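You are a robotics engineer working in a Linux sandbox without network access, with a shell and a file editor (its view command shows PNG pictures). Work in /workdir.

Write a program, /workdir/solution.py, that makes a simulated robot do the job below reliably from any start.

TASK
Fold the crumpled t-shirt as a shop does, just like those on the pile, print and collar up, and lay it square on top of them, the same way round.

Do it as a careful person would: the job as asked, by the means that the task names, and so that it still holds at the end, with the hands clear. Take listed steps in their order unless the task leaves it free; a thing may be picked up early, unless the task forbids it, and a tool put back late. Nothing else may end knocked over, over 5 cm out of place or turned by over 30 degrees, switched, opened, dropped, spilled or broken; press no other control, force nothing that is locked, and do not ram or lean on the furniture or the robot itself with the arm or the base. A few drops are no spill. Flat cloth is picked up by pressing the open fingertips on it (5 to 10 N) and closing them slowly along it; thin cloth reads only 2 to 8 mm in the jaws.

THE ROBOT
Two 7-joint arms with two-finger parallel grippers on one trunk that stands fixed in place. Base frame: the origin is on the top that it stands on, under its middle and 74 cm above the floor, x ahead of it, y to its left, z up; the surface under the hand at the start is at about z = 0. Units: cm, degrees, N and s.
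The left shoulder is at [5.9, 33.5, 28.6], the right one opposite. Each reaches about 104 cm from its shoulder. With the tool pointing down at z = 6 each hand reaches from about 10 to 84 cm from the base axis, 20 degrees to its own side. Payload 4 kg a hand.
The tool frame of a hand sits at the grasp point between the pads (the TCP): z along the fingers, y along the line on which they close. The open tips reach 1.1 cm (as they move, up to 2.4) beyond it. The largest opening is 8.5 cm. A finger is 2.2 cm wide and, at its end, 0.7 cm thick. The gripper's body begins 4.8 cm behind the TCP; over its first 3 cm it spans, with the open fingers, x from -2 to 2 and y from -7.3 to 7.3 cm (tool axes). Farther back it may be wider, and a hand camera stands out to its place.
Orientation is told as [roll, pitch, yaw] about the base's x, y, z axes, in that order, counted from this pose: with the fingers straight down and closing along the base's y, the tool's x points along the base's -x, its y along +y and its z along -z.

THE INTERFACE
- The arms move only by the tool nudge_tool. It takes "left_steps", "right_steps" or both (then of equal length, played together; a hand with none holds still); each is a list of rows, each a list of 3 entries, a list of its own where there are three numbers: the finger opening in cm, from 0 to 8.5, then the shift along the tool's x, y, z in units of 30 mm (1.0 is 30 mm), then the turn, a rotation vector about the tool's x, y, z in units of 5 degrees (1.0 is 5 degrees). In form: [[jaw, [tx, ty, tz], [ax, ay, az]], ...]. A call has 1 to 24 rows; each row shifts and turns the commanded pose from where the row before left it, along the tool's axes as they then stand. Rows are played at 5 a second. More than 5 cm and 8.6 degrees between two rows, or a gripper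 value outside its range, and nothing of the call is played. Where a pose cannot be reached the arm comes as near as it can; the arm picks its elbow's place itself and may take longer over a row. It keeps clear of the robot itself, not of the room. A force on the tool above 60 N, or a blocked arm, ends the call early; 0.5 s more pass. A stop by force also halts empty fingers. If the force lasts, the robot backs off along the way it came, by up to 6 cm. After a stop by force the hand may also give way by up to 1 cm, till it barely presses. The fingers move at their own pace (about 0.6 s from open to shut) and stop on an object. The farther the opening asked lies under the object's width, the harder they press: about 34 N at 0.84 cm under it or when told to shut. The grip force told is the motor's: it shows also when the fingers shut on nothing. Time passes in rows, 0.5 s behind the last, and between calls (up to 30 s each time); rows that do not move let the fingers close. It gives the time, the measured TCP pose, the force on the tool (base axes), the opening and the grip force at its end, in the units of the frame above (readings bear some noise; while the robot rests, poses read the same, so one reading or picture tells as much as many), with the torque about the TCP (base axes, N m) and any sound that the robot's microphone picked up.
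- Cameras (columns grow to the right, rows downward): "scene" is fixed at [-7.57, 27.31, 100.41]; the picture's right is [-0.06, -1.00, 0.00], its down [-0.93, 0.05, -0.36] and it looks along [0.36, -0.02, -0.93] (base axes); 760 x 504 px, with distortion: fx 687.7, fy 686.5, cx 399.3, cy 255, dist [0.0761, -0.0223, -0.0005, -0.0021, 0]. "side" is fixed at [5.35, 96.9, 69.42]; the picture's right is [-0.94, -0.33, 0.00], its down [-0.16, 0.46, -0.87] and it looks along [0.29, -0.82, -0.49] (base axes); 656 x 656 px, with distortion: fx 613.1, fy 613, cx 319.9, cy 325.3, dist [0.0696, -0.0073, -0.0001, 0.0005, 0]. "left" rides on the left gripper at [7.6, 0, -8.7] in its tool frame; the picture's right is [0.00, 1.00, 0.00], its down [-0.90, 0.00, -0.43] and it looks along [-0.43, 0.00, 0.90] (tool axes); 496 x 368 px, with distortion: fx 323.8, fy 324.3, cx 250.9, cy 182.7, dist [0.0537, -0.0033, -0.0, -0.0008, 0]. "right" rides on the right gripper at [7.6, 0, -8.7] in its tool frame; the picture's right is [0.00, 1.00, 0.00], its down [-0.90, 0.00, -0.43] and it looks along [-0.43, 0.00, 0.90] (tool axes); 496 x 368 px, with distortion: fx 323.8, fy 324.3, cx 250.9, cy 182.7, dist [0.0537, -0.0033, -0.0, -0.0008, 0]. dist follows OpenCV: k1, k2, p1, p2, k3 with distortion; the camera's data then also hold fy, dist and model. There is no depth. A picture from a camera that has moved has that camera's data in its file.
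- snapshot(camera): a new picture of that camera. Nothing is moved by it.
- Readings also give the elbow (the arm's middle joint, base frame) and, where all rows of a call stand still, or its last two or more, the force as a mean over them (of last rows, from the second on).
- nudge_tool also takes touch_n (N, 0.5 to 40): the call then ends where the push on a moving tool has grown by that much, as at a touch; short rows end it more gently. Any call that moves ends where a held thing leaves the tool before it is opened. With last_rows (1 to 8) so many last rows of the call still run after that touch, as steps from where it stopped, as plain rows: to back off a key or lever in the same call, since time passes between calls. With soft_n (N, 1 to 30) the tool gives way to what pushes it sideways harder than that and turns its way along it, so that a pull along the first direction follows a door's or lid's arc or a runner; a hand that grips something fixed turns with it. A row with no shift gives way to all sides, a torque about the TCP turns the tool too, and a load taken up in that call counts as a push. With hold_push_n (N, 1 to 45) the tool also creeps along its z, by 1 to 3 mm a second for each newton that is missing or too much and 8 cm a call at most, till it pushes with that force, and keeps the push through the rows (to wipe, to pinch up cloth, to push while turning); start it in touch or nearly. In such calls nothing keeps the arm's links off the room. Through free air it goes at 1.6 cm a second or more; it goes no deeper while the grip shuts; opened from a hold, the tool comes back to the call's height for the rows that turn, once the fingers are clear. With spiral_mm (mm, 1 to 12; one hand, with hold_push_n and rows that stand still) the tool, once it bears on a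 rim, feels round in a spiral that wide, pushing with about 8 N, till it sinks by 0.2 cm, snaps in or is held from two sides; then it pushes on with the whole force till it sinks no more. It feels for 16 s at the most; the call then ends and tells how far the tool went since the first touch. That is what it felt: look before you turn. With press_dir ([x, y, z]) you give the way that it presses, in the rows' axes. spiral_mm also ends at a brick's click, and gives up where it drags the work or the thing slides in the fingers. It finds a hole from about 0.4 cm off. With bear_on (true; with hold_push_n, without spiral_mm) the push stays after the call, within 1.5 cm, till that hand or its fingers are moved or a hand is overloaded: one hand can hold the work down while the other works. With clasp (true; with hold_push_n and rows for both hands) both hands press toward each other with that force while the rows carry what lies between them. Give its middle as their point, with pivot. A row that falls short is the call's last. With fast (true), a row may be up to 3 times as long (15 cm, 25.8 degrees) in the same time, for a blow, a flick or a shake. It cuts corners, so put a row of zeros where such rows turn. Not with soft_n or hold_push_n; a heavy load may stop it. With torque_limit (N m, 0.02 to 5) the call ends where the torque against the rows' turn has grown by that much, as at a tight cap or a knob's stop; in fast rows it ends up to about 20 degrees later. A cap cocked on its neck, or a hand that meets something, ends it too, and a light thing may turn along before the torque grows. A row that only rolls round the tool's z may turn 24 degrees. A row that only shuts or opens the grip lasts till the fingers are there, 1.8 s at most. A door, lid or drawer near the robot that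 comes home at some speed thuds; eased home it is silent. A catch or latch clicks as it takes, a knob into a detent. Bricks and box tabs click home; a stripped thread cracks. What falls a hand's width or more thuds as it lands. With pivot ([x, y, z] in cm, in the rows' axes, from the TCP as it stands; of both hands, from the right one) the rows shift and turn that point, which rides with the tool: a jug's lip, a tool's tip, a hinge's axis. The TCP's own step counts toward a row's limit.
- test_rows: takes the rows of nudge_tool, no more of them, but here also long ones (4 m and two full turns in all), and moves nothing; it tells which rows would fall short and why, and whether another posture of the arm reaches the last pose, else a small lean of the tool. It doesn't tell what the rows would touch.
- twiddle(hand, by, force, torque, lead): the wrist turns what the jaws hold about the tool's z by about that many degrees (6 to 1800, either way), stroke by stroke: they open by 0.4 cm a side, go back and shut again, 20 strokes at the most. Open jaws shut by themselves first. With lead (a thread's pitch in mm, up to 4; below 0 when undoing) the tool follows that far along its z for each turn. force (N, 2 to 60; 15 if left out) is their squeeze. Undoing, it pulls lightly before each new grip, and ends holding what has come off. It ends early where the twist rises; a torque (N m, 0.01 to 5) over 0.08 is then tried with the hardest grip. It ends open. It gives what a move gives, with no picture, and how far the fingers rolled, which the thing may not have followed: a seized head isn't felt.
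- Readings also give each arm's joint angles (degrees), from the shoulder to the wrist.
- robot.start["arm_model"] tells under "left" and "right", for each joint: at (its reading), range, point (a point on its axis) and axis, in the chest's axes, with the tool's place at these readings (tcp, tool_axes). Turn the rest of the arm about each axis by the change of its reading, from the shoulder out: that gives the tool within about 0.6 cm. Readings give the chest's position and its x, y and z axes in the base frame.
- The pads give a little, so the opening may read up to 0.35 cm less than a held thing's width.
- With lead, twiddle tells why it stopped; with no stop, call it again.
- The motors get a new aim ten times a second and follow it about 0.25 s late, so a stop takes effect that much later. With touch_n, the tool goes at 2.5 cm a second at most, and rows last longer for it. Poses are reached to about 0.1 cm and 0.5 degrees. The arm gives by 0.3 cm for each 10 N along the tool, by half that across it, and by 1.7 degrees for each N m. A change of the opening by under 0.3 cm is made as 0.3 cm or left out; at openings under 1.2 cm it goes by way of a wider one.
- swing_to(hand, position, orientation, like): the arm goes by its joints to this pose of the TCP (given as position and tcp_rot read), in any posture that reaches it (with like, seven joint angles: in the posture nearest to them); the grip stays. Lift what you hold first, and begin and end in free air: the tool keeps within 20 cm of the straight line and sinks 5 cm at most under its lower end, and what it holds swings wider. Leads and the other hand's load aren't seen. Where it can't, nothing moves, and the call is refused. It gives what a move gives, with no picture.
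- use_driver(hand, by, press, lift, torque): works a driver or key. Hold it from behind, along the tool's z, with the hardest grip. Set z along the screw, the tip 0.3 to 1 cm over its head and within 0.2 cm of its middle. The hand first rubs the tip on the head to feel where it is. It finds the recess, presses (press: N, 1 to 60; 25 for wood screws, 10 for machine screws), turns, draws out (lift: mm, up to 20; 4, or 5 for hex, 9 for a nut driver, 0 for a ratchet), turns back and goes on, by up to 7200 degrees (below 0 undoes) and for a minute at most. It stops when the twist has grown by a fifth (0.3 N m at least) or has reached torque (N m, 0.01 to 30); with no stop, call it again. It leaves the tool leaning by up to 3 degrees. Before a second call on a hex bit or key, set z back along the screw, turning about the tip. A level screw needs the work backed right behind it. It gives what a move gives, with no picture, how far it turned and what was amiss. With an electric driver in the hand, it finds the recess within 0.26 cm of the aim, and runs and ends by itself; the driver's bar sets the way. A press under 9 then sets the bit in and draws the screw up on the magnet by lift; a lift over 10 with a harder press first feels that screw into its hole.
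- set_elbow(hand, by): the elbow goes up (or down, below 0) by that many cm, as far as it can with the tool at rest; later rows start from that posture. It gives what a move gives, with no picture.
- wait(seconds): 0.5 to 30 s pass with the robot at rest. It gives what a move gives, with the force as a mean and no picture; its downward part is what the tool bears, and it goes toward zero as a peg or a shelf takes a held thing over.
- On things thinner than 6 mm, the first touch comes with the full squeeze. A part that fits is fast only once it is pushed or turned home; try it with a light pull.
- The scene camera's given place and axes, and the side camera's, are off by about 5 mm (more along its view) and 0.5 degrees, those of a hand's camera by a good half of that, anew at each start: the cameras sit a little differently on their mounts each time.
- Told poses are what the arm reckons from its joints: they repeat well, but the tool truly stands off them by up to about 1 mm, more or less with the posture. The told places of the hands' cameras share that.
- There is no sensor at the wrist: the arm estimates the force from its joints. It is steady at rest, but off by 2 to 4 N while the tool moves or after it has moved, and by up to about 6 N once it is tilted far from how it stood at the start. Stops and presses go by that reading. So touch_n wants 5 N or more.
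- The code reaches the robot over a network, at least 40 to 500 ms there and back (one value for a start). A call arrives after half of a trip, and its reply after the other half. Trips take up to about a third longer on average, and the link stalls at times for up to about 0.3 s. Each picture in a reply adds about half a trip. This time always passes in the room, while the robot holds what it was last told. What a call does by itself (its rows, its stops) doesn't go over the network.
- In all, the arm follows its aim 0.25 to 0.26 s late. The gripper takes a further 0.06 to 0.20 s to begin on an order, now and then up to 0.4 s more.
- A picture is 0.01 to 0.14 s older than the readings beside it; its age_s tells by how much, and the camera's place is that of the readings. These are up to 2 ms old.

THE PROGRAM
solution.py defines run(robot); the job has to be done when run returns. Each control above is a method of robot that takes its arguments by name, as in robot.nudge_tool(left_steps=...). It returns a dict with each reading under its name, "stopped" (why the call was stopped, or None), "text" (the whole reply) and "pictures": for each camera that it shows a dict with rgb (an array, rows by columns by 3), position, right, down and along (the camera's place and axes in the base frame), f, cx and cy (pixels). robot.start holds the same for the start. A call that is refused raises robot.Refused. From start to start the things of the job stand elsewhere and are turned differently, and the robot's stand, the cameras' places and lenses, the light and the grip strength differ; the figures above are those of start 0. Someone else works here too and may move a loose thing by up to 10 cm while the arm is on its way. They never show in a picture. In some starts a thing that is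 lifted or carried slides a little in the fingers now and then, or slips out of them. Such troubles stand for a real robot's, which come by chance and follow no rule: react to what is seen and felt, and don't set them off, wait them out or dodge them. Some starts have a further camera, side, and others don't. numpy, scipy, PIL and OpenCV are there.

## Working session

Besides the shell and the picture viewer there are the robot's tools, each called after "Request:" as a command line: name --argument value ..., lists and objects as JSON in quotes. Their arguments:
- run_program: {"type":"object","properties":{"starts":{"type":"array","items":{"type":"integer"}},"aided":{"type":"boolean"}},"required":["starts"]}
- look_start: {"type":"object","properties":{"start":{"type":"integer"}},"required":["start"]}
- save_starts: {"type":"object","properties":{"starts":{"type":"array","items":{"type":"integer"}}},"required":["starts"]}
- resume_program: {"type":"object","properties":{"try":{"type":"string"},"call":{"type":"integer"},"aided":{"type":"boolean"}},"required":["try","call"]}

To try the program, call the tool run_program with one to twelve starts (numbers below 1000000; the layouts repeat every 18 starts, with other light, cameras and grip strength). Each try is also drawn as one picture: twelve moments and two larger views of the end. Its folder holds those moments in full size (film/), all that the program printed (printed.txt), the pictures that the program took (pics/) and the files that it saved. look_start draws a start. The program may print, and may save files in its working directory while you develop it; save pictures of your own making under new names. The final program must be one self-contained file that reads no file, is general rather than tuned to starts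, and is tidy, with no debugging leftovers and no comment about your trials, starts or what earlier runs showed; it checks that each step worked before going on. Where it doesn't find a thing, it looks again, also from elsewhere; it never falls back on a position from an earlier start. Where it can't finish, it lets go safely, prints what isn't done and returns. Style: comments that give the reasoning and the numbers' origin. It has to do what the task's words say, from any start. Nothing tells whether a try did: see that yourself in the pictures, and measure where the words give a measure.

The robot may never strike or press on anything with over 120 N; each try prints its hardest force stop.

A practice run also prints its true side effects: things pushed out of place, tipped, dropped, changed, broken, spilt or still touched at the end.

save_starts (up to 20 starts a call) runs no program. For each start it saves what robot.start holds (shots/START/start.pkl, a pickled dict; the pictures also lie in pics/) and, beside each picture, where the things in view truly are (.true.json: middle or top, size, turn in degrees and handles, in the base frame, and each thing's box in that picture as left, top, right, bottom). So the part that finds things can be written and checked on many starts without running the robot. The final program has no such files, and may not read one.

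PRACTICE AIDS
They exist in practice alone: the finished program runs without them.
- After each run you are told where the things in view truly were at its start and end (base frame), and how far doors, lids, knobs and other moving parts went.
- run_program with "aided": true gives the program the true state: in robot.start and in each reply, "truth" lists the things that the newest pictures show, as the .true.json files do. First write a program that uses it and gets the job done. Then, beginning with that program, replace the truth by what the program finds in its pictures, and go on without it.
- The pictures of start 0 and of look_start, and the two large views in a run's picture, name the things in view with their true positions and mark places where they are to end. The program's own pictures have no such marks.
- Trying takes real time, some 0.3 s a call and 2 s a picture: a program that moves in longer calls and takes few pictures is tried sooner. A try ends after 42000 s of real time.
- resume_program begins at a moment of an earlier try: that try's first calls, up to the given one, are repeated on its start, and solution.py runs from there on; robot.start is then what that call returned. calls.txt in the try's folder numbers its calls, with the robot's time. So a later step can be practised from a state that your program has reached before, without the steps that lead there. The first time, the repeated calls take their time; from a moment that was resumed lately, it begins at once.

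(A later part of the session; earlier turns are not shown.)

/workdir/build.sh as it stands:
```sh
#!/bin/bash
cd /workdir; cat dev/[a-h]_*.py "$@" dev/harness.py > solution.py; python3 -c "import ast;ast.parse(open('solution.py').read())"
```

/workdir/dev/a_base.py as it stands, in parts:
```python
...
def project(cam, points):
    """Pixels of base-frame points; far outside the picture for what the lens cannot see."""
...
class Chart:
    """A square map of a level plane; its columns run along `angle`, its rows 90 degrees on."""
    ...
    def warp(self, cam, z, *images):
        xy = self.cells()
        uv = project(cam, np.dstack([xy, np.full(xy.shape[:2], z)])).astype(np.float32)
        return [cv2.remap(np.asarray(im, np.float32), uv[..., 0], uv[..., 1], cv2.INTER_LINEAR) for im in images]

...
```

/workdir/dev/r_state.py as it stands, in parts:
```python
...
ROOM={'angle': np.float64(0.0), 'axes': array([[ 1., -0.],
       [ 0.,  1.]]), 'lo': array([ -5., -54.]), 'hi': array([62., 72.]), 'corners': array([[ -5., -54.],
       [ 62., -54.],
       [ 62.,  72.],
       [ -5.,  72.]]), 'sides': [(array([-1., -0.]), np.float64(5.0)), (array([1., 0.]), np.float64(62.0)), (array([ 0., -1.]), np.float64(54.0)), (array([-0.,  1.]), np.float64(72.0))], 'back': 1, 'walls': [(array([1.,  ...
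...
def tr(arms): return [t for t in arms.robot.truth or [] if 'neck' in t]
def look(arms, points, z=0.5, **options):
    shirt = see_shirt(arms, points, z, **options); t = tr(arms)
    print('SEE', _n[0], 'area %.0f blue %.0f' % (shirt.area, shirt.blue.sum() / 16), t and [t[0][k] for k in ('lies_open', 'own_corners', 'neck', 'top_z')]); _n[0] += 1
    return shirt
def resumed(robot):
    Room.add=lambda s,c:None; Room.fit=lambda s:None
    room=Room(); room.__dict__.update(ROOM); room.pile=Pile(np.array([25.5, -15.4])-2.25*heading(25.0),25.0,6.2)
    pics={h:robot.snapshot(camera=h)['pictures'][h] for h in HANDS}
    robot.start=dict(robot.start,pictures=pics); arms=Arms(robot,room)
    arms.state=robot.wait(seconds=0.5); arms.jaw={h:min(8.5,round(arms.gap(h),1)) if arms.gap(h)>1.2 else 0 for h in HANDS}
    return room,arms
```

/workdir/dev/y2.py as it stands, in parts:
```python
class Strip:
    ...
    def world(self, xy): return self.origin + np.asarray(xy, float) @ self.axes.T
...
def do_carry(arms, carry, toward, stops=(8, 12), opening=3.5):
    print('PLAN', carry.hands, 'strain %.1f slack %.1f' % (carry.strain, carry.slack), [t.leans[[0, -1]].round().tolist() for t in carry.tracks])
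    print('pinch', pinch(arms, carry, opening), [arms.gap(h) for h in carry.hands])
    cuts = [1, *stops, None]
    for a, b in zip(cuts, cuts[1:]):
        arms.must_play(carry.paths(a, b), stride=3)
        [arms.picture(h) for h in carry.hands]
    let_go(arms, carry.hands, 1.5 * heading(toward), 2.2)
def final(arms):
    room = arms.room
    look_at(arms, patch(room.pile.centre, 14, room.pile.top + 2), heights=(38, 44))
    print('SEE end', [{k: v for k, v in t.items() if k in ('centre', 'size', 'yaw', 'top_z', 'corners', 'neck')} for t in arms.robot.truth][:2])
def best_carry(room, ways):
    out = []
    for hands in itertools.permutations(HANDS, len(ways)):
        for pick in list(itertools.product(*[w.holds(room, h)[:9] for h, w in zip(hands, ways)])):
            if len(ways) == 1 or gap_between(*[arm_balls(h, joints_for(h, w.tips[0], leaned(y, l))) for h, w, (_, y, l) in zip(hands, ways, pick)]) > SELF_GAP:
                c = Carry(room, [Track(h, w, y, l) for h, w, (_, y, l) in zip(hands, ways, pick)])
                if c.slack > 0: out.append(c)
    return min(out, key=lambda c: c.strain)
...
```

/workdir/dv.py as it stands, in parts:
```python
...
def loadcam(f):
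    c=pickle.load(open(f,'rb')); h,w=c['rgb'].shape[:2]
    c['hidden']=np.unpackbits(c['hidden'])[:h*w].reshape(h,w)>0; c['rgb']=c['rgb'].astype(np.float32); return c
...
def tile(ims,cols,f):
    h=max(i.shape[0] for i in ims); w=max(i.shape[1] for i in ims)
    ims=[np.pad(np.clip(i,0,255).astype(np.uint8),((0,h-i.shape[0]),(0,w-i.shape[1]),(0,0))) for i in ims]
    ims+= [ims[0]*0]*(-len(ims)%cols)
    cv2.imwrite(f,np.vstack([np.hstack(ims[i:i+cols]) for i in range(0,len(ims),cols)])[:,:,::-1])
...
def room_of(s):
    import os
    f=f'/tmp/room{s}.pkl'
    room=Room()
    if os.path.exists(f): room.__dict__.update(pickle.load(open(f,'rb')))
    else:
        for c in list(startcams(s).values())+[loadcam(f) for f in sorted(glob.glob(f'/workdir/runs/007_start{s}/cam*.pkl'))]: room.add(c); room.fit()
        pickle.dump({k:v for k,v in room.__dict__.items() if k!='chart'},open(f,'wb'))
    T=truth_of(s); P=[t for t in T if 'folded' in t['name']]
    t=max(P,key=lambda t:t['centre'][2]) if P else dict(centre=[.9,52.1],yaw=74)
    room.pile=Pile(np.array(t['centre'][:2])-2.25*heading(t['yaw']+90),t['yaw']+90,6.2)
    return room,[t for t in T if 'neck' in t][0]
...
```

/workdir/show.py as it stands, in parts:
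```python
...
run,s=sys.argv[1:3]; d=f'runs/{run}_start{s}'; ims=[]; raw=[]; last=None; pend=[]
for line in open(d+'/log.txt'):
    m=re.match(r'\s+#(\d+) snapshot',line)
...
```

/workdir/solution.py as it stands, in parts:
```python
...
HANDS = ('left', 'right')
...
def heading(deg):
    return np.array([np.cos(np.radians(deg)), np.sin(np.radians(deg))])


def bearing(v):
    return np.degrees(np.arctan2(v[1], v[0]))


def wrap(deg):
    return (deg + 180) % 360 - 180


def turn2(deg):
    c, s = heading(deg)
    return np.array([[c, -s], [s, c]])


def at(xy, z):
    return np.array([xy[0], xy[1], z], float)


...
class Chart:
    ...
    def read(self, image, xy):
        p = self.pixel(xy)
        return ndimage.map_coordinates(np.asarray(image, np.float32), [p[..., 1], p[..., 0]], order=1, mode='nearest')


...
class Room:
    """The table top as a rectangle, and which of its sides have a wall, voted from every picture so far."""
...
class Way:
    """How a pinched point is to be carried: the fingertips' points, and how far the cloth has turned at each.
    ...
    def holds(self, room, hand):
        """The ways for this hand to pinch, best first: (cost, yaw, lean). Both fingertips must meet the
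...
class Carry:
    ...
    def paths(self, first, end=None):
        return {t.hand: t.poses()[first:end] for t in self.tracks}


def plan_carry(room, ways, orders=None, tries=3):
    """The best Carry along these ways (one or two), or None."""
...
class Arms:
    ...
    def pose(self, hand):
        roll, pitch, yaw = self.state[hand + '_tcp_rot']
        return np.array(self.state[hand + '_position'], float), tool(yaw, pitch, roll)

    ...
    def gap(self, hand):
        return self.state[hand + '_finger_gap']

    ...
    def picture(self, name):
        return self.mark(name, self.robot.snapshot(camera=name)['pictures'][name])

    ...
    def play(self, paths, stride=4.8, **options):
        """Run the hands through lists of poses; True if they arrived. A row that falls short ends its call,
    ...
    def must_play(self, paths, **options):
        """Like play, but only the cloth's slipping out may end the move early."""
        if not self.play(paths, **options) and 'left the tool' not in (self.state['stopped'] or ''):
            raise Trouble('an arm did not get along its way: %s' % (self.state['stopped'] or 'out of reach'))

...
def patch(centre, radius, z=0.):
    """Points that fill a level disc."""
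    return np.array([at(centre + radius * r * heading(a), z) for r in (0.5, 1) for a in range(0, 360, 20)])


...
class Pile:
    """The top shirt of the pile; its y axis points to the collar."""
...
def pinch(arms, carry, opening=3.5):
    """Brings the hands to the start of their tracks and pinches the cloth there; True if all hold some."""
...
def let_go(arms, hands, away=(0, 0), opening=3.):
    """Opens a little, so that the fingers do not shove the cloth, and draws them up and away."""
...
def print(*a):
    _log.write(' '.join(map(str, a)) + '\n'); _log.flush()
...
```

View /workdir/view/a.png

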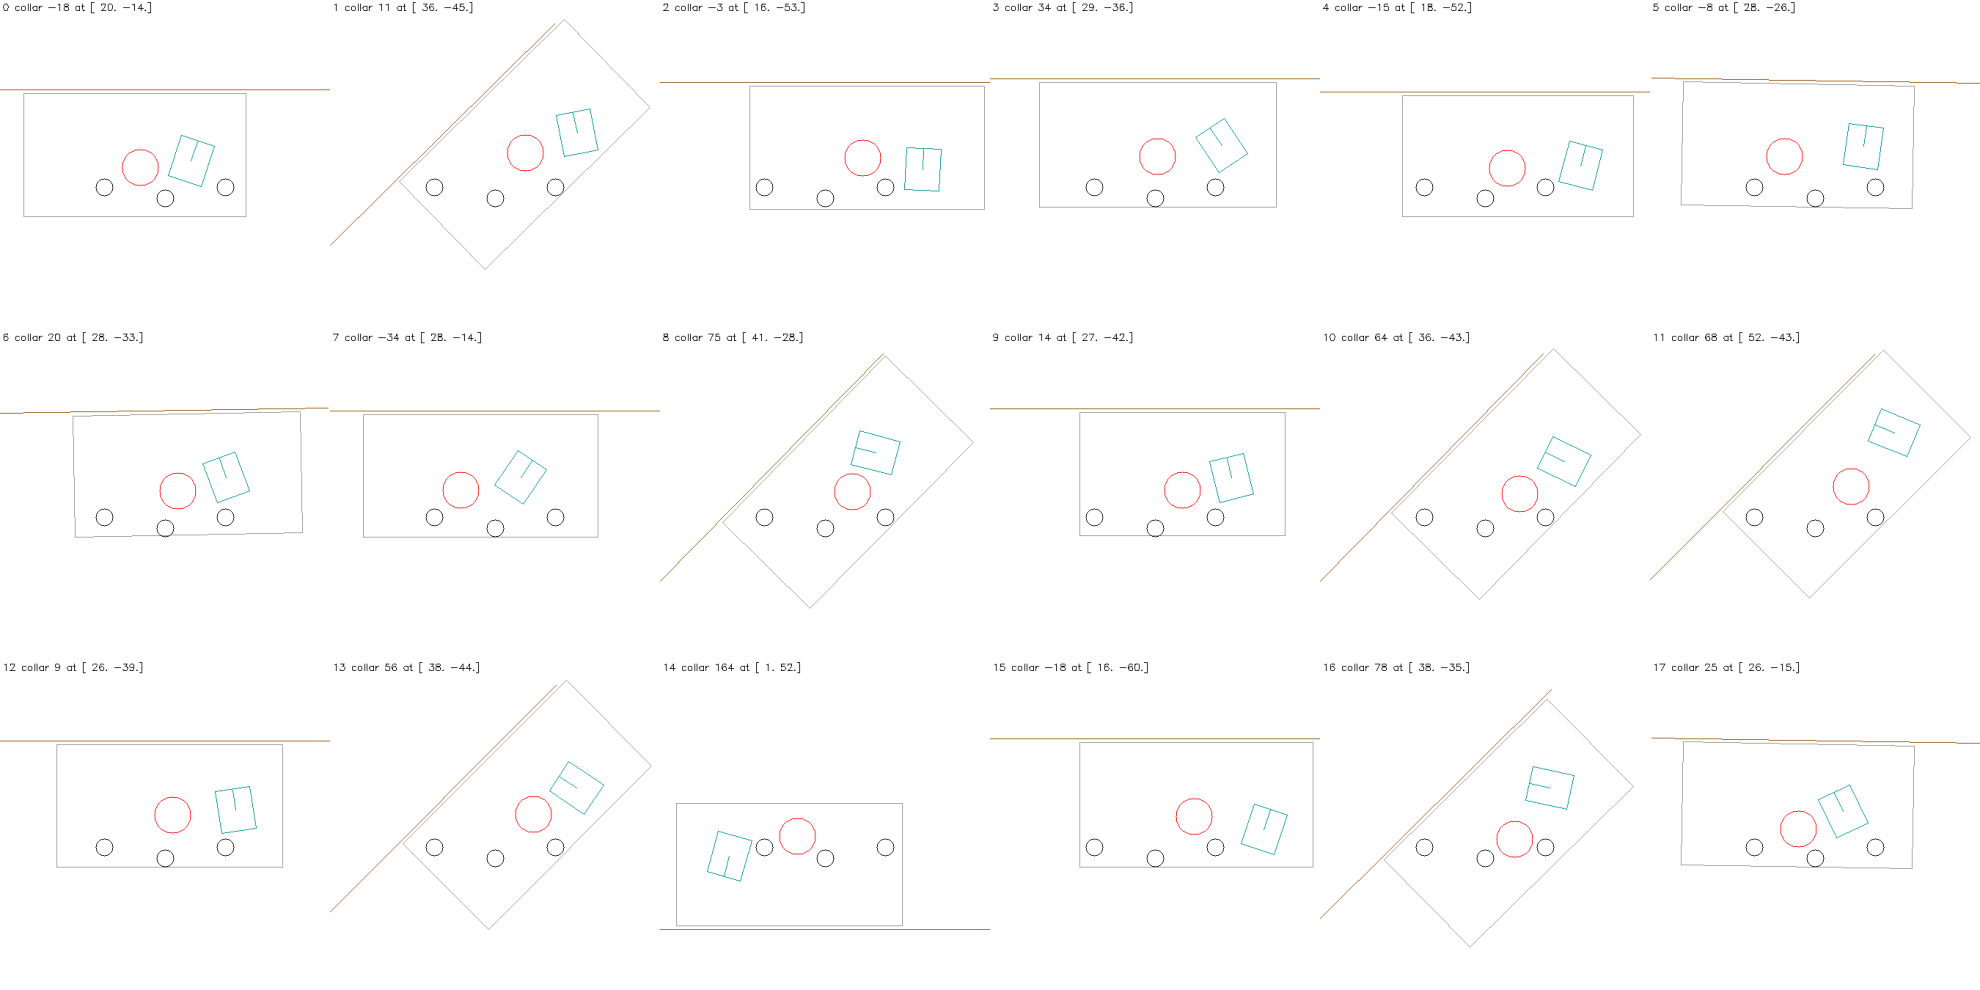

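```bash
cd /workdir && cat > dev/y3.py <<'E'
def tow_keys(start, out, pile, arm=17., gap=14., low=3.5, clockwise=None):
    """rows: x, y, z, heading"""
    pivot0 = start - arm * heading(out); pivot1 = pile.world((0, pile.size[1] / 2 + gap))
    course = bearing(pivot1 - pivot0); final = pile.collar + 180
    t1 = wrap(course - out); t2 = wrap(final - course)
    rows = [[*start, 0.7, out], [*start, low, out]]
    for a in np.linspace(0, t1, 2 + int(abs(t1) / 20))[1:]: rows.append([*(pivot0 + arm * heading(out + a)), low, out + a])
    n1 = len(rows)
    for p in np.linspace(pivot0, pivot1, 5)[1:]: rows.append([*(p + arm * heading(course)), low, out + t1])
    n2 = len(rows)
    for a in np.linspace(0, t2, 2 + int(abs(t2) / 15))[1:]:
        z = low + (pile.top + 5 - low) * min(1, 2.2 * a / t2)
        rows.append([*(pivot1 + (arm - 0.25 * (z - low)) * heading(course + a)), z, out + t1 + a])
    n3 = len(rows)
    end = pile.world((0, -pile.size[1] / 2 + 0.5)); last = np.array(rows[-1])
    for f, z in ((.33, 5), (.66, 4), (1, 2.8), (1, 2)): rows.append([*(last[:2] + f * (end - last[:2])), pile.top + z, last[3]])
    return np.array(rows), (n1, n2, n3)
def run(robot):
    room, arms = resumed(robot)
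    strip = Strip(look(arms, patch(np.array([35., 35.]), 15), 1.5, heights=(36, 42)), -106)
    out = strip.collar + 180
    rows, stops = tow_keys(strip.world((0, 1 - strip.length + 1.7)), out, room.pile)
    wish = np.interp(np.arange(len(rows)), (0, 2), (0, 20))[:, None] * heading(rows[:, 3]).T
    carry = plan_carry(room, [Way(rows[:, :3], rows[:, 3] - out, out, 0, wish)], tries=6)
    print('PLAN', carry.hands, 'strain %.1f slack %.1f' % (carry.strain, carry.slack), carry.tracks[0].leans.round().tolist())
    print('pinch', pinch(arms, carry, 4.5), [arms.gap(h) for h in carry.hands])
    cuts = [1, *stops, None]
    for a, b in zip(cuts, cuts[1:]):
        arms.must_play(carry.paths(a, b), stride=2.5)
        arms.picture(carry.hands[0]); arms.picture('scene')
    let_go(arms, carry.hands, 1.5 * heading(room.pile.collar + 180), 2.2)
    final(arms); print('SEE')
E
./build.sh dev/r_state.py dev/y2.py dev/y3.py; cat > t_y.py <<'E'
from dv import *
G={}; exec(open('solution.py').read().split('# ======== development harness')[0],G); globals().update(G)
room=Room(); room.__dict__.update(ROOM); room.pile=Pile(np.array([25.5, -15.4])-2.25*heading(25.0),25.0,6.2)
out=74; rows,stops=tow_keys(np.array([32.5,23.5])+20.9*heading(74),out,room.pile); print(rows.round(1),stops)
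wish = np.interp(np.arange(len(rows)), (0, 2), (0, 20))[:, None] * heading(rows[:, 3]).T
c=plan_carry(room, [Way(rows[:, :3], rows[:, 3] - out, out, 0, wish)], tries=6); print(c and (c.hands,c.strain,c.slack,c.tracks[0].leans.tolist()))
E
python3 t_y.py
```

```text
[[  38.3   43.6    0.7   74. ]
 [  38.3   43.6    3.5   74. ]
 [  43.5   41.     3.5   54.2]
 [  47.6   36.8    3.5   34.3]
 [  50.    31.5    3.5   14.5]
 [  50.5   25.7    3.5   -5.3]
 [  49.    20.     3.5  -25.2]
 [  45.6   15.2    3.5  -45. ]
 [  40.8   11.9    3.5  -64.8]
 [  44.6    3.9    3.5  -64.8]
 [  48.3   -4.1    3.5  -64.8]
 [  52.   -12.1    3.5  -64.8]
 [  55.8  -20.     3.5  -64.8]
 [  52.1  -20.7    5.9  -77.7]
 [  48.4  -20.4    8.3  -90.6]
 [  45.   -19.4   10.8 -103.5]
 [  41.9  -18.2   11.2 -116.4]
 [  39.   -16.3   11.2 -129.2]
 [  36.7  -13.9   11.2 -142.1]
 [  34.9  -11.    11.2 -155. ]
 [  28.5  -14.    11.2 -155. ]
 [  22.1  -17.    10.2 -155. ]
 [  15.6  -20.     9.  -155. ]
 [  15.6  -20.     8.2 -155. ]] (9, 13, 20)
(['left'], np.float64(1.4607127401080817), np.float64(0.7506497983788352), [[0.0, -0.0], [0.0, 0.0], [8.0, 0.0], [8.0, 0.0], [8.0, 0.0], [8.0, 0.0], [8.0, -8.0], [8.0, -8.0], [8.0, -8.0], [8.0, -8.0], [0.0, -8.0], [-8.0, -8.0], [-16.0, -8.0], [-16.0, -8.0], [-16.0, -8.0], [-16.0, -8.0], [-16.0, -8.0], [-16.0, -8.0], [-16.0, -8.0], [-16.0, -8.0], [-16.0, 0.0], [-16.0, 8.0], [-16.0, 16.0], [-16.0, 16.0]])
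```

Request:
resume_program --try "013_start17" --call 110 --aided true

```text
start 17: the program ran to its end; ended at 328 s after 29 calls; force stops 0; side effects: none; picture: runs/014_start17/film.png
truly, at the start (base frame, cm): teal t-shirt middle [15.7, 9.0, 2.6], its own corners (two of the hem, then the upper outer ends) [[17.4, 8.0, 0.1], [15.0, 14.3, 0.1], [13.5, 18.2, 0.5], [21.0, 0.6, 0.1]], the middle of its top edge [17.6, 20.3, 0.1], 24% lying open; folded teal t-shirt middle [25.5, -15.4, 5.2], turned -65.0 degrees; folded teal t-shirt middle [25.4, -15.9, 3.1], turned -64.0 degrees; folded teal t-shirt middle [26.2, -16.1, 1.0], turned -67.0 degrees
truly, at the end (base frame, cm): teal t-shirt middle [22.8, -18.5, 7.9], its own corners (two of the hem, then the upper outer ends) [[33.5, -21.4, 5.4], [30.1, -13.4, 7.7], [27.3, -14.6, 9.8], [27.2, -15.9, 8.5]], the middle of its top edge [29.2, -8.6, 8.5], 24% lying open; folded teal t-shirt middle [22.9, -15.4, 5.2], turned -60.0 degrees; folded teal t-shirt middle [25.4, -15.9, 3.1], turned -64.0 degrees; folded teal t-shirt middle [26.2, -16.1, 1.0], turned -67.0 degrees
```

```bash
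cd /workdir && cat > raw.py <<'E'
# raw.py RUN START [cols] [width] [idx]: all saved pictures of a run
from dv import *
import sys
d=f'runs/{sys.argv[1]}_start{sys.argv[2]}'; a=sys.argv[3:]+[None]*3; W=int(a[1] or 400); ims=[]; fs=sorted(glob.glob(d+'/cam*.pkl'))
if a[2]: fs=[fs[int(i)] for i in a[2].split(',')]
for f in fs:
    c=loadcam(f); im=c['rgb']; t=[t for t in c['truth'] or [] if 'neck' in t]
    if c['name'] in('scene','side') and t:
        u,v=project(c,np.array(t[0]['centre'])).astype(int); u=np.clip(u,140,im.shape[1]-140); v=np.clip(v,104,im.shape[0]-104); im=im[v-104:v+104,u-140:u+140]
    im=cv2.resize(im,(W,int(W*im.shape[0]/im.shape[1])),interpolation=cv2.INTER_AREA if im.shape[1]>W else cv2.INTER_CUBIC); im=(255*(im.clip(0,255)/255)**.75).astype(np.uint8).copy()
    cv2.putText(im,f[-7:-4]+c['name'],(5,15),0,.5,(200,0,0),1); ims.append(im)
tile(ims,int(a[0] or 5),'view/a.png')
for line in open(d+'/log.txt'):
    if not line.startswith('   ') : print(line.strip()[:260])
    elif '!!' in line: print(line.strip()[:160])
E
python3 raw.py 014 17
```

```text
SEE 0 area 460 blue 0 [0.32, [[27.8, 35.4, 0.1], [40.8, 33.1, 0.1], [33.8, 30.1, 1.2], [32.9, 30.7, 0.6]], [34.8, 23.7, 0.2], 3.9]
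STRIP collar -106.2 width 21.2 length 23.6 taper 2.2 [32.9 24. ]
PLAN ['left'] strain 1.3 slack 1.0 [[0.0, -0.0], [0.0, 0.0], [8.0, 0.0], [8.0, 0.0], [8.0, 0.0], [8.0, 0.0], [8.0, -8.0], [8.0, -8.0], [8.0, -8.0], [8.0, -8.0], [0.0, -8.0], [-8.0, -8.0], [-16.0, -8.0], [-16.0, -8.0], [-16.0, -8.0], [-16.0, -8.0], [-16.0, -8.0
pinch True [0.4]
SEE end [{'centre': [22.8, -18.5, 7.9], 'corners': [[28.8, -4.8, 8.2], [10.4, -19.4, 9.0], [16.6, -29.6, 6.9], [34.6, -21.0, 6.7]], 'top_z': 10.8, 'neck': [29.2, -8.6, 8.5]}, {'centre': [22.9, -15.4, 5.2], 'size': [18.9, 22.9, 2.1], 'yaw': -60.0}]
SEE
```

View /workdir/view/a.png

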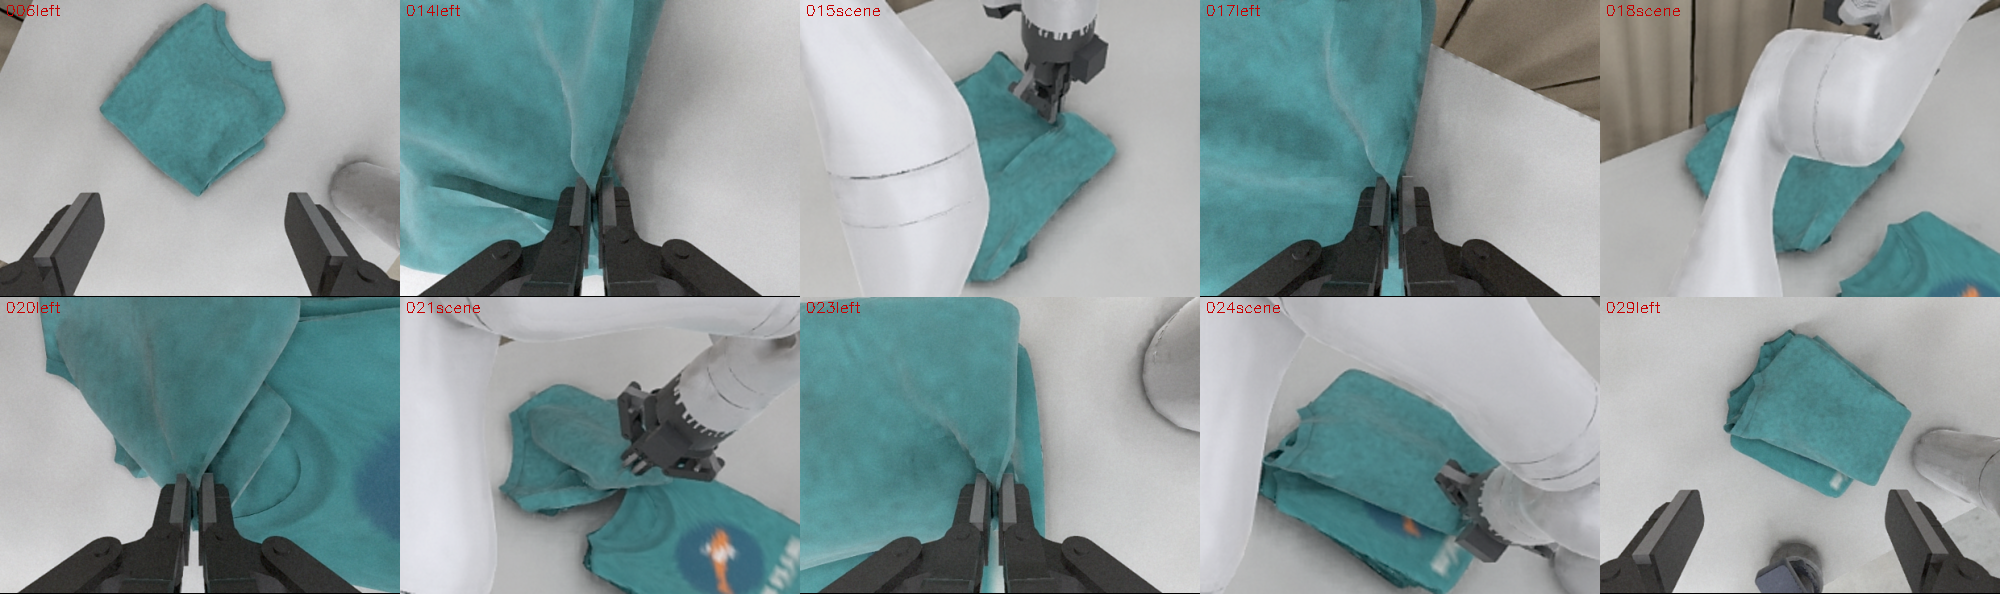

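View /workdir/runs/014_start17/film.png

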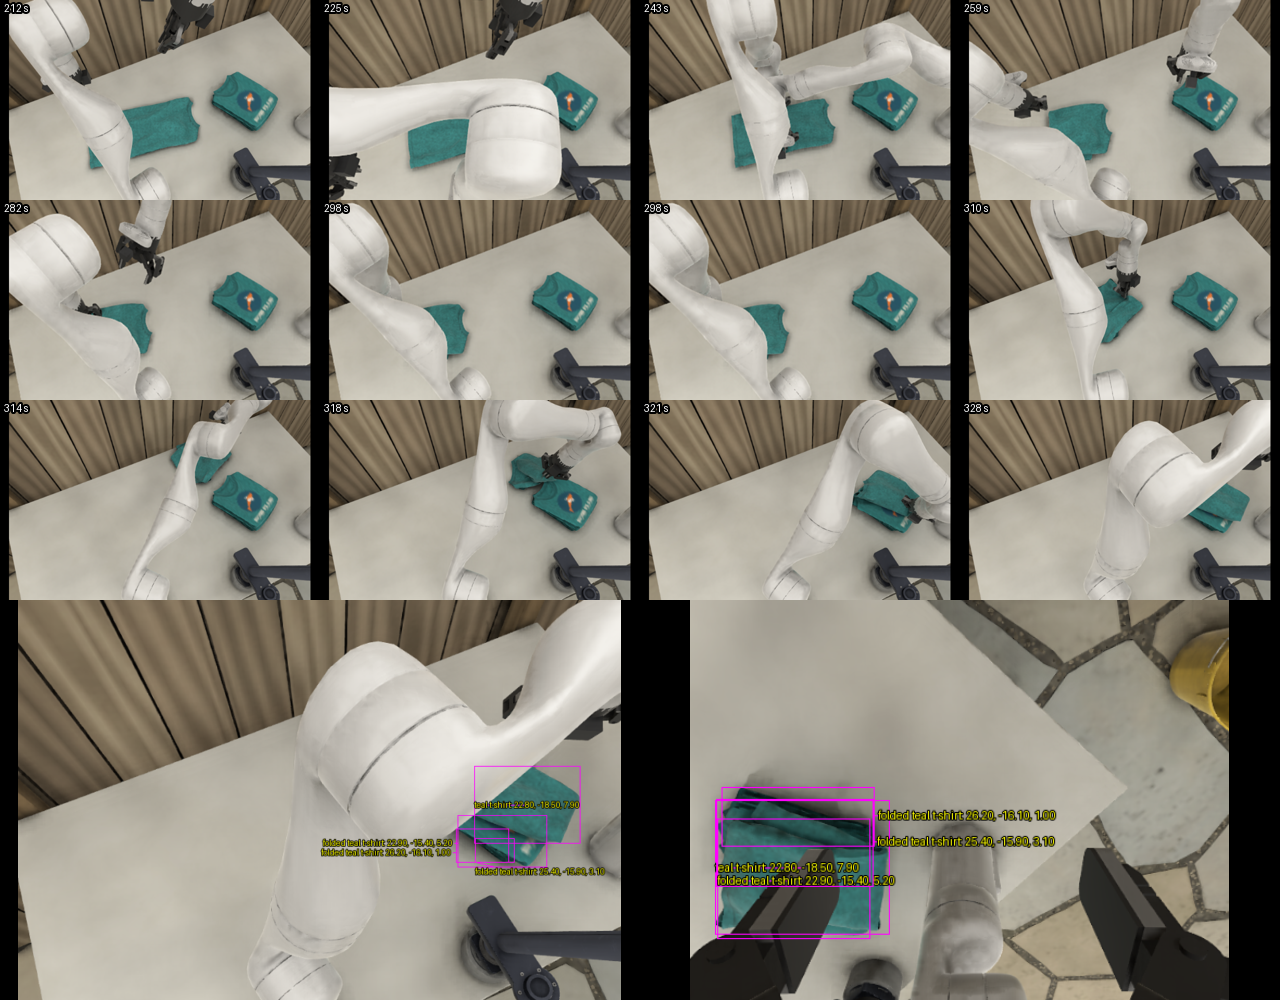

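```bash
cd /workdir; grep -A3 nudge_tool runs/014_start17/log.txt | cut -c1-210 | grep -v '^--' | tail -40
```

```text
        left [32.72, 39.04, 31.37] [0.1, 17.4, 120.0] F [-0.3, 1.1, -0.3] gap 8.48 0.1 q [-36, -5, -4, 113, -18, 74, 98]
        truth [[27.8, 35.4, 0.1], [40.8, 33.1, 0.1], [33.8, 30.1, 1.2], [32.9, 30.7, 0.6]] [34.8, 23.7, 0.2] 0.32 3.9
   #6 snapshot {'camera': 'left'} t=None real=278 
   #10 nudge_tool {'left_steps': 3} t=289.7 real=296 
        left [38.74, 44.09, 2.93] [0.0, 0.0, -16.0] F [0.8, 1.3, 0.3] gap 4.48 0.1 q [-19, 34, 0, 126, 0, 20, -145]
        truth [[27.8, 35.4, 0.1], [40.8, 33.1, 0.1], [33.8, 30.1, 1.2], [32.9, 30.7, 0.6]] [34.8, 23.7, 0.2] 0.32 4.0
   #11 nudge_tool {'left_steps': 7, 'hold_push_n': 7} t=297.5 real=398 
        left [38.79, 44.14, 2.79] [0.0, 0.1, -16.0] F [0.2, 2.5, 7.5] gap 0.44 8.9 q [-19, 34, 0, 125, -1, 20, -144]
        truth [[28.3, 36.5, 0.1], [41.0, 33.9, 0.1], [34.2, 31.2, 1.3], [33.2, 31.9, 0.6]] [35.3, 24.8, 0.2] 0.31 4.2
   #12 nudge_tool {'left_steps': 2} t=304.3 real=472 
        left [38.8, 44.14, 2.9] [-0.2, 0.1, -16.1] F [1.1, 0.7, 2.7] gap 0.4 8.2 q [-19, 34, 0, 125, -1, 21, -144]
        truth [[28.3, 36.5, 0.1], [41.0, 33.9, 0.1], [34.2, 31.2, 1.3], [33.2, 31.9, 0.6]] [35.3, 24.8, 0.2] 0.31 4.2
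pinch True [0.4]
   #13 nudge_tool {'left_steps': 23} t=309.5 real=553 
        left [41.23, 11.97, 5.37] [-10.6, -4.0, -155.3] F [1.6, 2.5, -0.8] gap 0.4 8.1 q [12, 46, -33, 100, 30, 55, -83]
        truth [[46.5, 25.2, 0.1], [35.1, 19.0, 0.1], [38.3, 25.4, 1.4], [39.6, 25.4, 0.6]] [33.5, 29.8, 0.2] 0.3 4.9
   #14 snapshot {'camera': 'left'} t=None real=554 
   #16 nudge_tool {'left_steps': 16} t=313.7 real=590 
        left [54.97, -20.49, 5.65] [-0.8, 18.0, -155.9] F [-1.2, 2.3, -2.0] gap 0.4 8.3 q [50, 73, -21, 31, 38, 78, -89]
        truth [[59.9, -6.8, 0.1], [48.4, -12.5, 0.1], [51.7, -6.4, 1.4], [53.0, -6.3, 0.6]] [47.0, -2.5, 0.2] 0.3 5.8
   #17 snapshot {'camera': 'left'} t=None real=591 
   #19 nudge_tool {'left_steps': 14} t=317.5 real=624 
        left [34.32, -11.37, 13.46] [-17.9, -0.4, 115.0] F [3.0, 0.7, -1.0] gap 0.4 8.1 q [46, 46, -40, 85, 49, 70, -34]
        truth [[49.4, -18.3, 1.1], [44.2, -13.0, 0.2], [47.5, -8.3, 2.7], [47.6, -10.3, 2.2]] [47.4, -4.3, 0.2] 0.21 12.9
   #20 snapshot {'camera': 'left'} t=None real=626 
   #22 nudge_tool {'left_steps': 10} t=320.4 real=660 
        left [14.89, -19.41, 10.24] [-8.4, 21.4, 113.3] F [1.2, 2.1, -0.1] gap 0.4 8.0 q [66, 41, -36, 105, 66, 44, -78]
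        truth [[35.6, -20.3, 5.6], [32.1, -12.3, 7.8], [28.8, -13.7, 10.5], [29.0, -14.9, 8.7]] [30.5, -8.0, 8.7] 0.22 11.2
   #23 snapshot {'camera': 'left'} t=None real=662 
   #25 nudge_tool {'left_steps': 1} t=321.9 real=680 
        left [14.89, -19.39, 10.22] [-8.3, 21.3, 113.3] F [0.9, 1.6, -0.9] gap 2.2 0.1 q [66, 41, -36, 105, 66, 44, -78]
        truth [[35.6, -20.3, 5.6], [32.1, -12.3, 7.8], [29.0, -13.7, 10.4], [29.1, -14.9, 8.7]] [30.8, -7.9, 8.8] 0.23 11.2
   #26 nudge_tool {'left_steps': 2} t=322.9 real=690 
        left [13.57, -20.04, 16.28] [-8.3, 21.4, 113.3] F [-0.2, 1.9, 0.2] gap 2.2 0.1 q [64, 36, -41, 100, 57, 51, -69]
        truth [[33.5, -21.4, 5.4], [30.1, -13.4, 7.7], [27.3, -14.6, 9.8], [27.2, -15.9, 8.5]] [29.2, -8.6, 8.6] 0.24 10.8
   #27 swing_to {'hand': 'left', 'like': [80.0, 15.0, 0.0, 82.0, 14.0, 72.0, -53.0]} t=326.3 real=698 
   #28 nudge_tool {'left_steps': 1} t=327.7 real=699 
        left [21.5, -13.1, 35.54] [0.1, 17.4, 150.2] F [0.1, -0.2, -1.5] gap 8.53 0.0 q [78, 15, -2, 82, 14, 72, -53]
        truth [[33.5, -21.4, 5.4], [30.1, -13.4, 7.7], [27.3, -14.6, 9.8], [27.2, -15.9, 8.5]] [29.2, -8.6, 8.5] 0.24 10.8
   #29 snapshot {'camera': 'left'} t=None real=700 
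```

```bash
cd /workdir && python3 - <<'E'
from dv import *
fs=sorted(glob.glob('runs/014_start17/cam*.pkl'))
for f in fs:
    c=loadcam(f); print(f[-7:],[(t['centre'],t.get('yaw')) for t in c['truth']])
c=loadcam(fs[-1]); ch=Chart((24,-16),20,18,25-90); im=ch.warp(c,8.5,c['rgb'])[0][::-1]; im=(255*(im.clip(0,255)/255)**.75)
c=loadcam(fs[0]); ch=Chart((35,35),20,18,-106-90); im2=ch.warp(c,2,c['rgb'])[0][::-1]; im2=(255*(im2.clip(0,255)/255)**.75)
tile([im2,im],2,'view/a.png')
E
ls runs/014_start17 runs/014_start17/pics | head -80
```

```text
006.pkl [([36.1, 35.4, 1.4], None)]
014.pkl [([39.6, 19.6, 1.6], None), ([25.5, -15.4, 5.2], -65.0), ([25.4, -15.9, 3.1], -64.0), ([26.2, -16.1, 1.0], -67.0)]
015.pkl [([39.6, 19.6, 1.6], None), ([25.5, -15.4, 5.2], -65.0), ([25.4, -15.9, 3.1], -64.0), ([26.2, -16.1, 1.0], -67.0)]
017.pkl [([53.2, -12.5, 1.7], None), ([25.5, -15.4, 5.2], -65.0), ([26.2, -16.1, 1.0], -67.0), ([25.4, -15.9, 3.1], -64.0)]
018.pkl [([53.2, -12.5, 1.7], None), ([25.5, -15.4, 5.2], -65.0), ([26.2, -16.1, 1.0], -67.0), ([25.4, -15.9, 3.1], -64.0)]
020.pkl [([41.4, -12.3, 4.5], None), ([25.0, -15.1, 5.2], -59.0), ([25.4, -15.9, 3.1], -64.0), ([26.2, -16.1, 1.0], -67.0)]
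021.pkl [([41.4, -12.3, 4.5], None), ([25.0, -15.1, 5.2], -59.0), ([25.4, -15.9, 3.1], -64.0), ([26.2, -16.1, 1.0], -67.0)]
023.pkl [([25.0, -17.9, 8.0], None), ([22.9, -15.4, 5.2], -60.0), ([25.4, -15.9, 3.1], -64.0), ([26.2, -16.1, 1.0], -67.0)]
024.pkl [([25.0, -17.9, 8.0], None), ([22.9, -15.4, 5.2], -60.0), ([25.4, -15.9, 3.1], -64.0), ([26.2, -16.1, 1.0], -67.0)]
029.pkl [([22.8, -18.5, 7.9], None), ([22.9, -15.4, 5.2], -60.0), ([25.4, -15.9, 3.1], -64.0), ([26.2, -16.1, 1.0], -67.0)]
runs/014_start17:
calls.txt
cam006.pkl
cam014.pkl
cam015.pkl
cam017.pkl
cam018.pkl
cam020.pkl
cam021.pkl
cam023.pkl
cam024.pkl
cam029.pkl
film
film.png
log.txt
pics
printed.txt
solution.py

runs/014_start17/pics:
141_right.json
141_right.png
142_left.json
142_left.png
143_right.json
143_right.png
147_left.json
147_left.png
157_left.json
157_left.png
158_scene.json
158_scene.png
160_left.json
160_left.png
161_scene.json
161_scene.png
163_left.json
163_left.png
164_scene.json
164_scene.png
166_left.json
166_left.png
167_scene.json
167_scene.png
172_left.json
172_left.png
```

View /workdir/view/a.png

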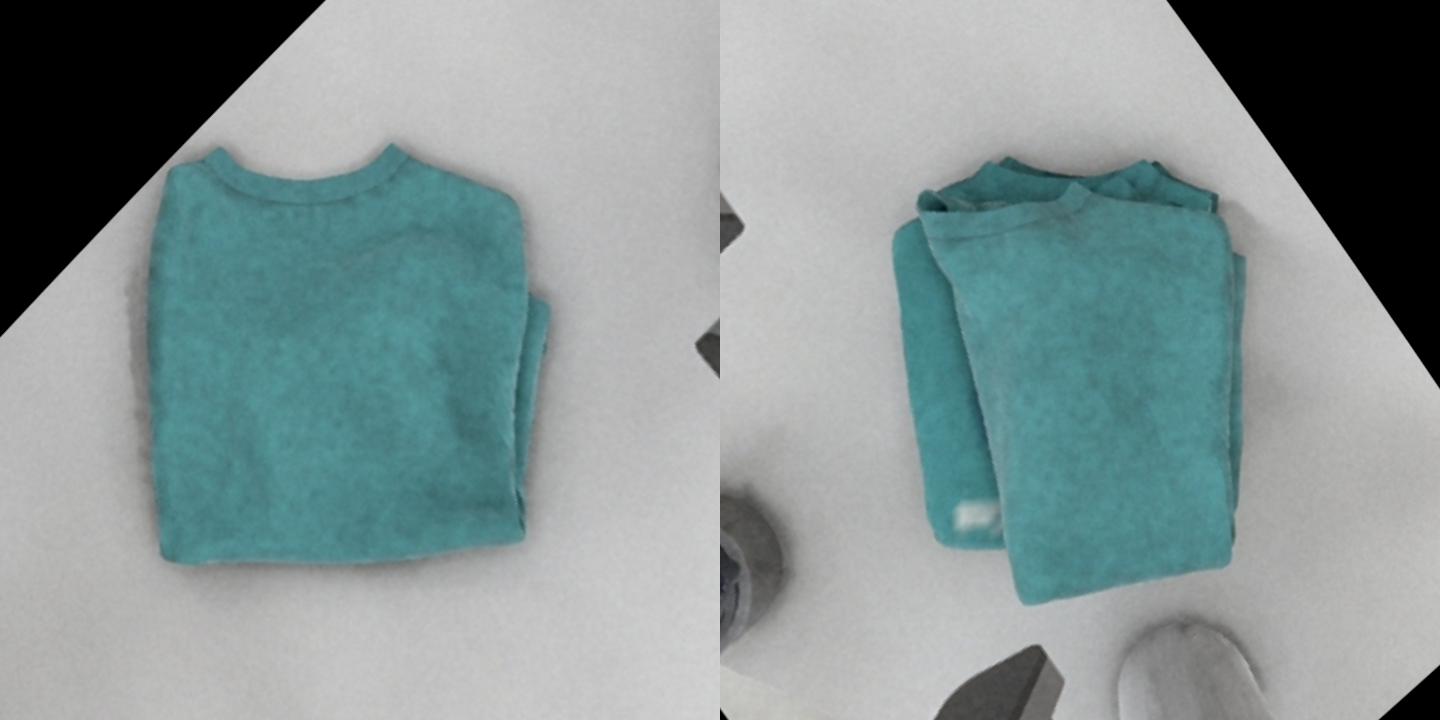

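```bash
cd /workdir
cat > dev/y3.py <<'E'
def tent_ways(strip_pts, out, pile, H=13., arm=10.):
    start = strip_pts.mean(0); half = (strip_pts[1] - strip_pts[0]) / 2
    p0 = start - (arm + 3) * heading(out); p1 = np.array([42., 24.]); p2 = pile.world((0, pile.size[1] / 2 + 3 + arm))
    final = out + (pile.collar + 180 - out) % 360; course = final + 70
    rows = [[*start, 0.7, out], [*(start - heading(out)), 5, out], [*(p0 + arm * heading(out)), H, out]]
    for f in np.linspace(0, 1, 10)[1:]:
        a = out + f * (course - out); rows.append([*(p0 + f * (p1 - p0) + arm * heading(a)), H, a])
    n1 = len(rows)
    for f in np.linspace(0, 1, 4)[1:]: rows.append([*(p1 + f * (p2 - p1) + arm * heading(course)), H, course])
    for f in np.linspace(0, 1, 5)[1:]:
        a = course + f * (final - course); rows.append([*(p2 + arm * heading(a)), H, a])
    n2 = len(rows)
    for y, z in ((8, 8), (2, 7), (-4, 5), (-10.5, 2.8), (-10.5, 2)): rows.append([*pile.world((0, y)), pile.top + z, final])
    rows = np.array(rows); turns = rows[:, 3] - out
    wish = np.interp(np.arange(len(rows)), (n2, len(rows) - 2), (0, 20))[:, None] * heading(rows[:, 3]).T
    return [Way(np.c_[rows[:, :2] + s * np.array([turn2(t) @ half for t in turns]) * np.where(np.arange(len(rows)) > 0, 1.03, 1)[:, None], rows[:, 2]], turns, out, 0, wish) for s in (-1, 1)], (n1, n2, n2 + 2)
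def run(robot):
    room, arms = resumed(robot)
    strip = Strip(look(arms, patch(np.array([35., 35.]), 15), 1.5, heights=(36, 42)), -106)
    out = strip.collar + 180
    ways, stops = tent_ways(strip.world([(x - .6, 1 - strip.length + 1.9) for x in (-7.3, 7.3)]), out, room.pile)
    carry = best_carry(room, ways)
    do_carry(arms, carry, room.pile.collar + 180, stops, 4.5)
    final(arms)
E
./build.sh dev/r_state.py dev/y2.py dev/y3.py; cat > t_y.py <<'E'
from dv import *
G={}; exec(open('solution.py').read().split('# ======== development harness')[0],G); globals().update(G)
room=Room(); room.__dict__.update(ROOM); room.pile=Pile(np.array([25.5, -15.4])-2.25*heading(25.0),25.0,6.2)
out=73.8; pts=np.array([32.9,24])+np.array([(x-.6,-20.7) for x in(-7.3,7.3)])@turn2(-106.2-90).T
ways,stops=tent_ways(pts,out,room.pile); print(np.c_[ways[0].tips,ways[1].tips,ways[0].turns].round(),stops)
for hands in itertools.permutations(HANDS):
    print(hands,[[(round(c,1),round(y),l.round().tolist()) for c,y,l in w.holds(room,h)[:4]] for h,w in zip(hands,ways)])
c=best_carry(room,ways); print(c and (c.hands,c.strain,c.slack,[t.leans.tolist() for t in c.tracks]))
E
python3 t_y.py
```

```text
[[ 46.  42.   1.  32.  46.   1.   0.]
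 [ 46.  41.   5.  32.  45.   5.   0.]
 [ 46.  39.  13.  31.  43.  13.   0.]
 [ 43.  41.  13.  28.  40.  13.  22.]
 [ 39.  42.  13.  26.  35.  13.  45.]
 [ 35.  41.  13.  25.  29.  13.  67.]
 [ 31.  38.  13.  27.  24.  13.  89.]
 [ 28.  34.  13.  30.  19.  13. 112.]
 [ 28.  28.  13.  35.  15.  13. 134.]
 [ 28.  23.  13.  40.  13.  13. 156.]
 [ 31.  18.  13.  45.  13.  13. 179.]
 [ 35.  13.  13.  50.  15.  13. 201.]
 [ 37.   4.  13.  52.   5.  13. 201.]
 [ 39.  -6.  13.  54.  -5.  13. 201.]
 [ 41. -16.  13.  56. -14.  13. 201.]
 [ 38. -13.  13.  53. -16.  13. 184.]
 [ 36. -10.  13.  49. -17.  13. 166.]
 [ 35.  -6.  13.  45. -17.  13. 149.]
 [ 35.  -2.  13.  42. -16.  13. 131.]
 [ 30.  -5.  14.  36. -19.  14. 131.]
 [ 24.  -8.  13.  30. -21.  13. 131.]
 [ 19. -10.  11.  25. -24.  11. 131.]
 [ 13. -13.   9.  19. -27.   9. 131.]
 [ 13. -13.   8.  19. -27.   8. 131.]] (12, 19, 21)
('left', 'right') [[], []]
('right', 'left') [[], []]Traceback (most recent call last):
  File "/workdir/t_y.py", line 8, in <module>
    c=best_carry(room,ways); print(c and (c.hands,c.strain,c.slack,[t.leans.tolist() for t in c.tracks]))
  File "<string>", line 1491, in best_carry
ValueError: min() iterable argument is empty
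```

```bash
cd /workdir && sed -n 120,126p runs/014_start17/calls.txt; cat > dev/y3.py <<'E'
def tent_ways(strip_pts, out, pile, H=13., arm=10.):
    start = strip_pts.mean(0); half = (strip_pts[1] - strip_pts[0]) / 2
    p0 = start - (arm + 3) * heading(out); p2 = pile.world((0, pile.size[1] / 2 + 3 + arm))
    final = out + wrap(pile.collar + 180 - out); course = out + wrap(bearing(p2 - p0) - 15 - out)
    rows = [[*start, 0.7, out], [*(start - heading(out)), 5, out], [*(p0 + arm * heading(out)), H, out]]
    for f in np.linspace(0, 1, 6)[1:]:
        a = out + min(1, 2 * f) * (course - out); rows.append([*(p0 + f * (p2 - p0) + arm * heading(a)), H, a])
    n1 = len(rows)
    for f in np.linspace(0, 1, 5)[1:]:
        a = course + f * (final - course); rows.append([*(p2 + arm * heading(a)), H, a])
    n2 = len(rows)
    for y, z in ((8, 8), (2, 7), (-4, 5), (-10.5, 2.8), (-10.5, 2)): rows.append([*pile.world((0, y)), pile.top + z, final])
    rows = np.array(rows); turns = rows[:, 3] - out
    wish = np.interp(np.arange(len(rows)), (n2, len(rows) - 2), (0, 20))[:, None] * heading(rows[:, 3]).T
    return [Way(np.c_[rows[:, :2] + s * np.array([turn2(t) @ half for t in turns]) * np.where(np.arange(len(rows)) > 0, 1.03, 1)[:, None], rows[:, 2]], turns, out, 0, wish) for s in (-1, 1)], (n1, n2, n2 + 2)
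def run(robot):
    room, arms = resumed(robot)
    p, R = arms.pose('left'); arms.play({'left': [(p + at(3 * heading(-70), -1), R)]}); let_go(arms, ['left'], heading(-70), 3)
    t = tr(arms)[0]; c = np.array(t['centre'][:2])
    strip = Strip(look(arms, patch(c, 15), 1.5, heights=(36, 42)), 125)
    out = strip.collar + 180
    ways, stops = tent_ways(strip.world([(x, 1 - strip.length + 1.9) for x in (-7.3, 7.3)]), out, room.pile)
    carry = best_carry(room, ways)
    do_carry(arms, carry, room.pile.collar + 180, stops, 4.5)
    final(arms)
E
./build.sh dev/r_state.py dev/y2.py dev/y3.py; cat > t_y.py <<'E'
from dv import *
G={}; exec(open('solution.py').read().split('# ======== development harness')[0],G); globals().update(G)
room=Room(); room.__dict__.update(ROOM); room.pile=Pile(np.array([25.5, -15.4])-2.25*heading(25.0),25.0,6.2)
for out in (-45,-60,-70):
  pts=np.array([42,11])+np.array([(x,0) for x in(-7.3,7.3)])@turn2(out+90).T
  ways,stops=tent_ways(pts,out,room.pile)
  c=best_carry(room,ways); print(c and (c.hands,c.strain,c.slack,[t.leans[[0,-1]].tolist() for t in c.tracks]))
E
python3 t_y.py
```

```text
120 289.7 s nudge_tool
121 297.5 s nudge_tool
122 304.3 s nudge_tool
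123 309.5 s nudge_tool
124 309.6 s snapshot
125 309.7 s snapshot
126 313.7 s nudge_toolTraceback (most recent call last):
  File "/workdir/t_y.py", line 7, in <module>
    c=best_carry(room,ways); print(c and (c.hands,c.strain,c.slack,[t.leans[[0,-1]].tolist() for t in c.tracks]))
  File "<string>", line 1491, in best_carry
ValueError: min() iterable argument is empty
```

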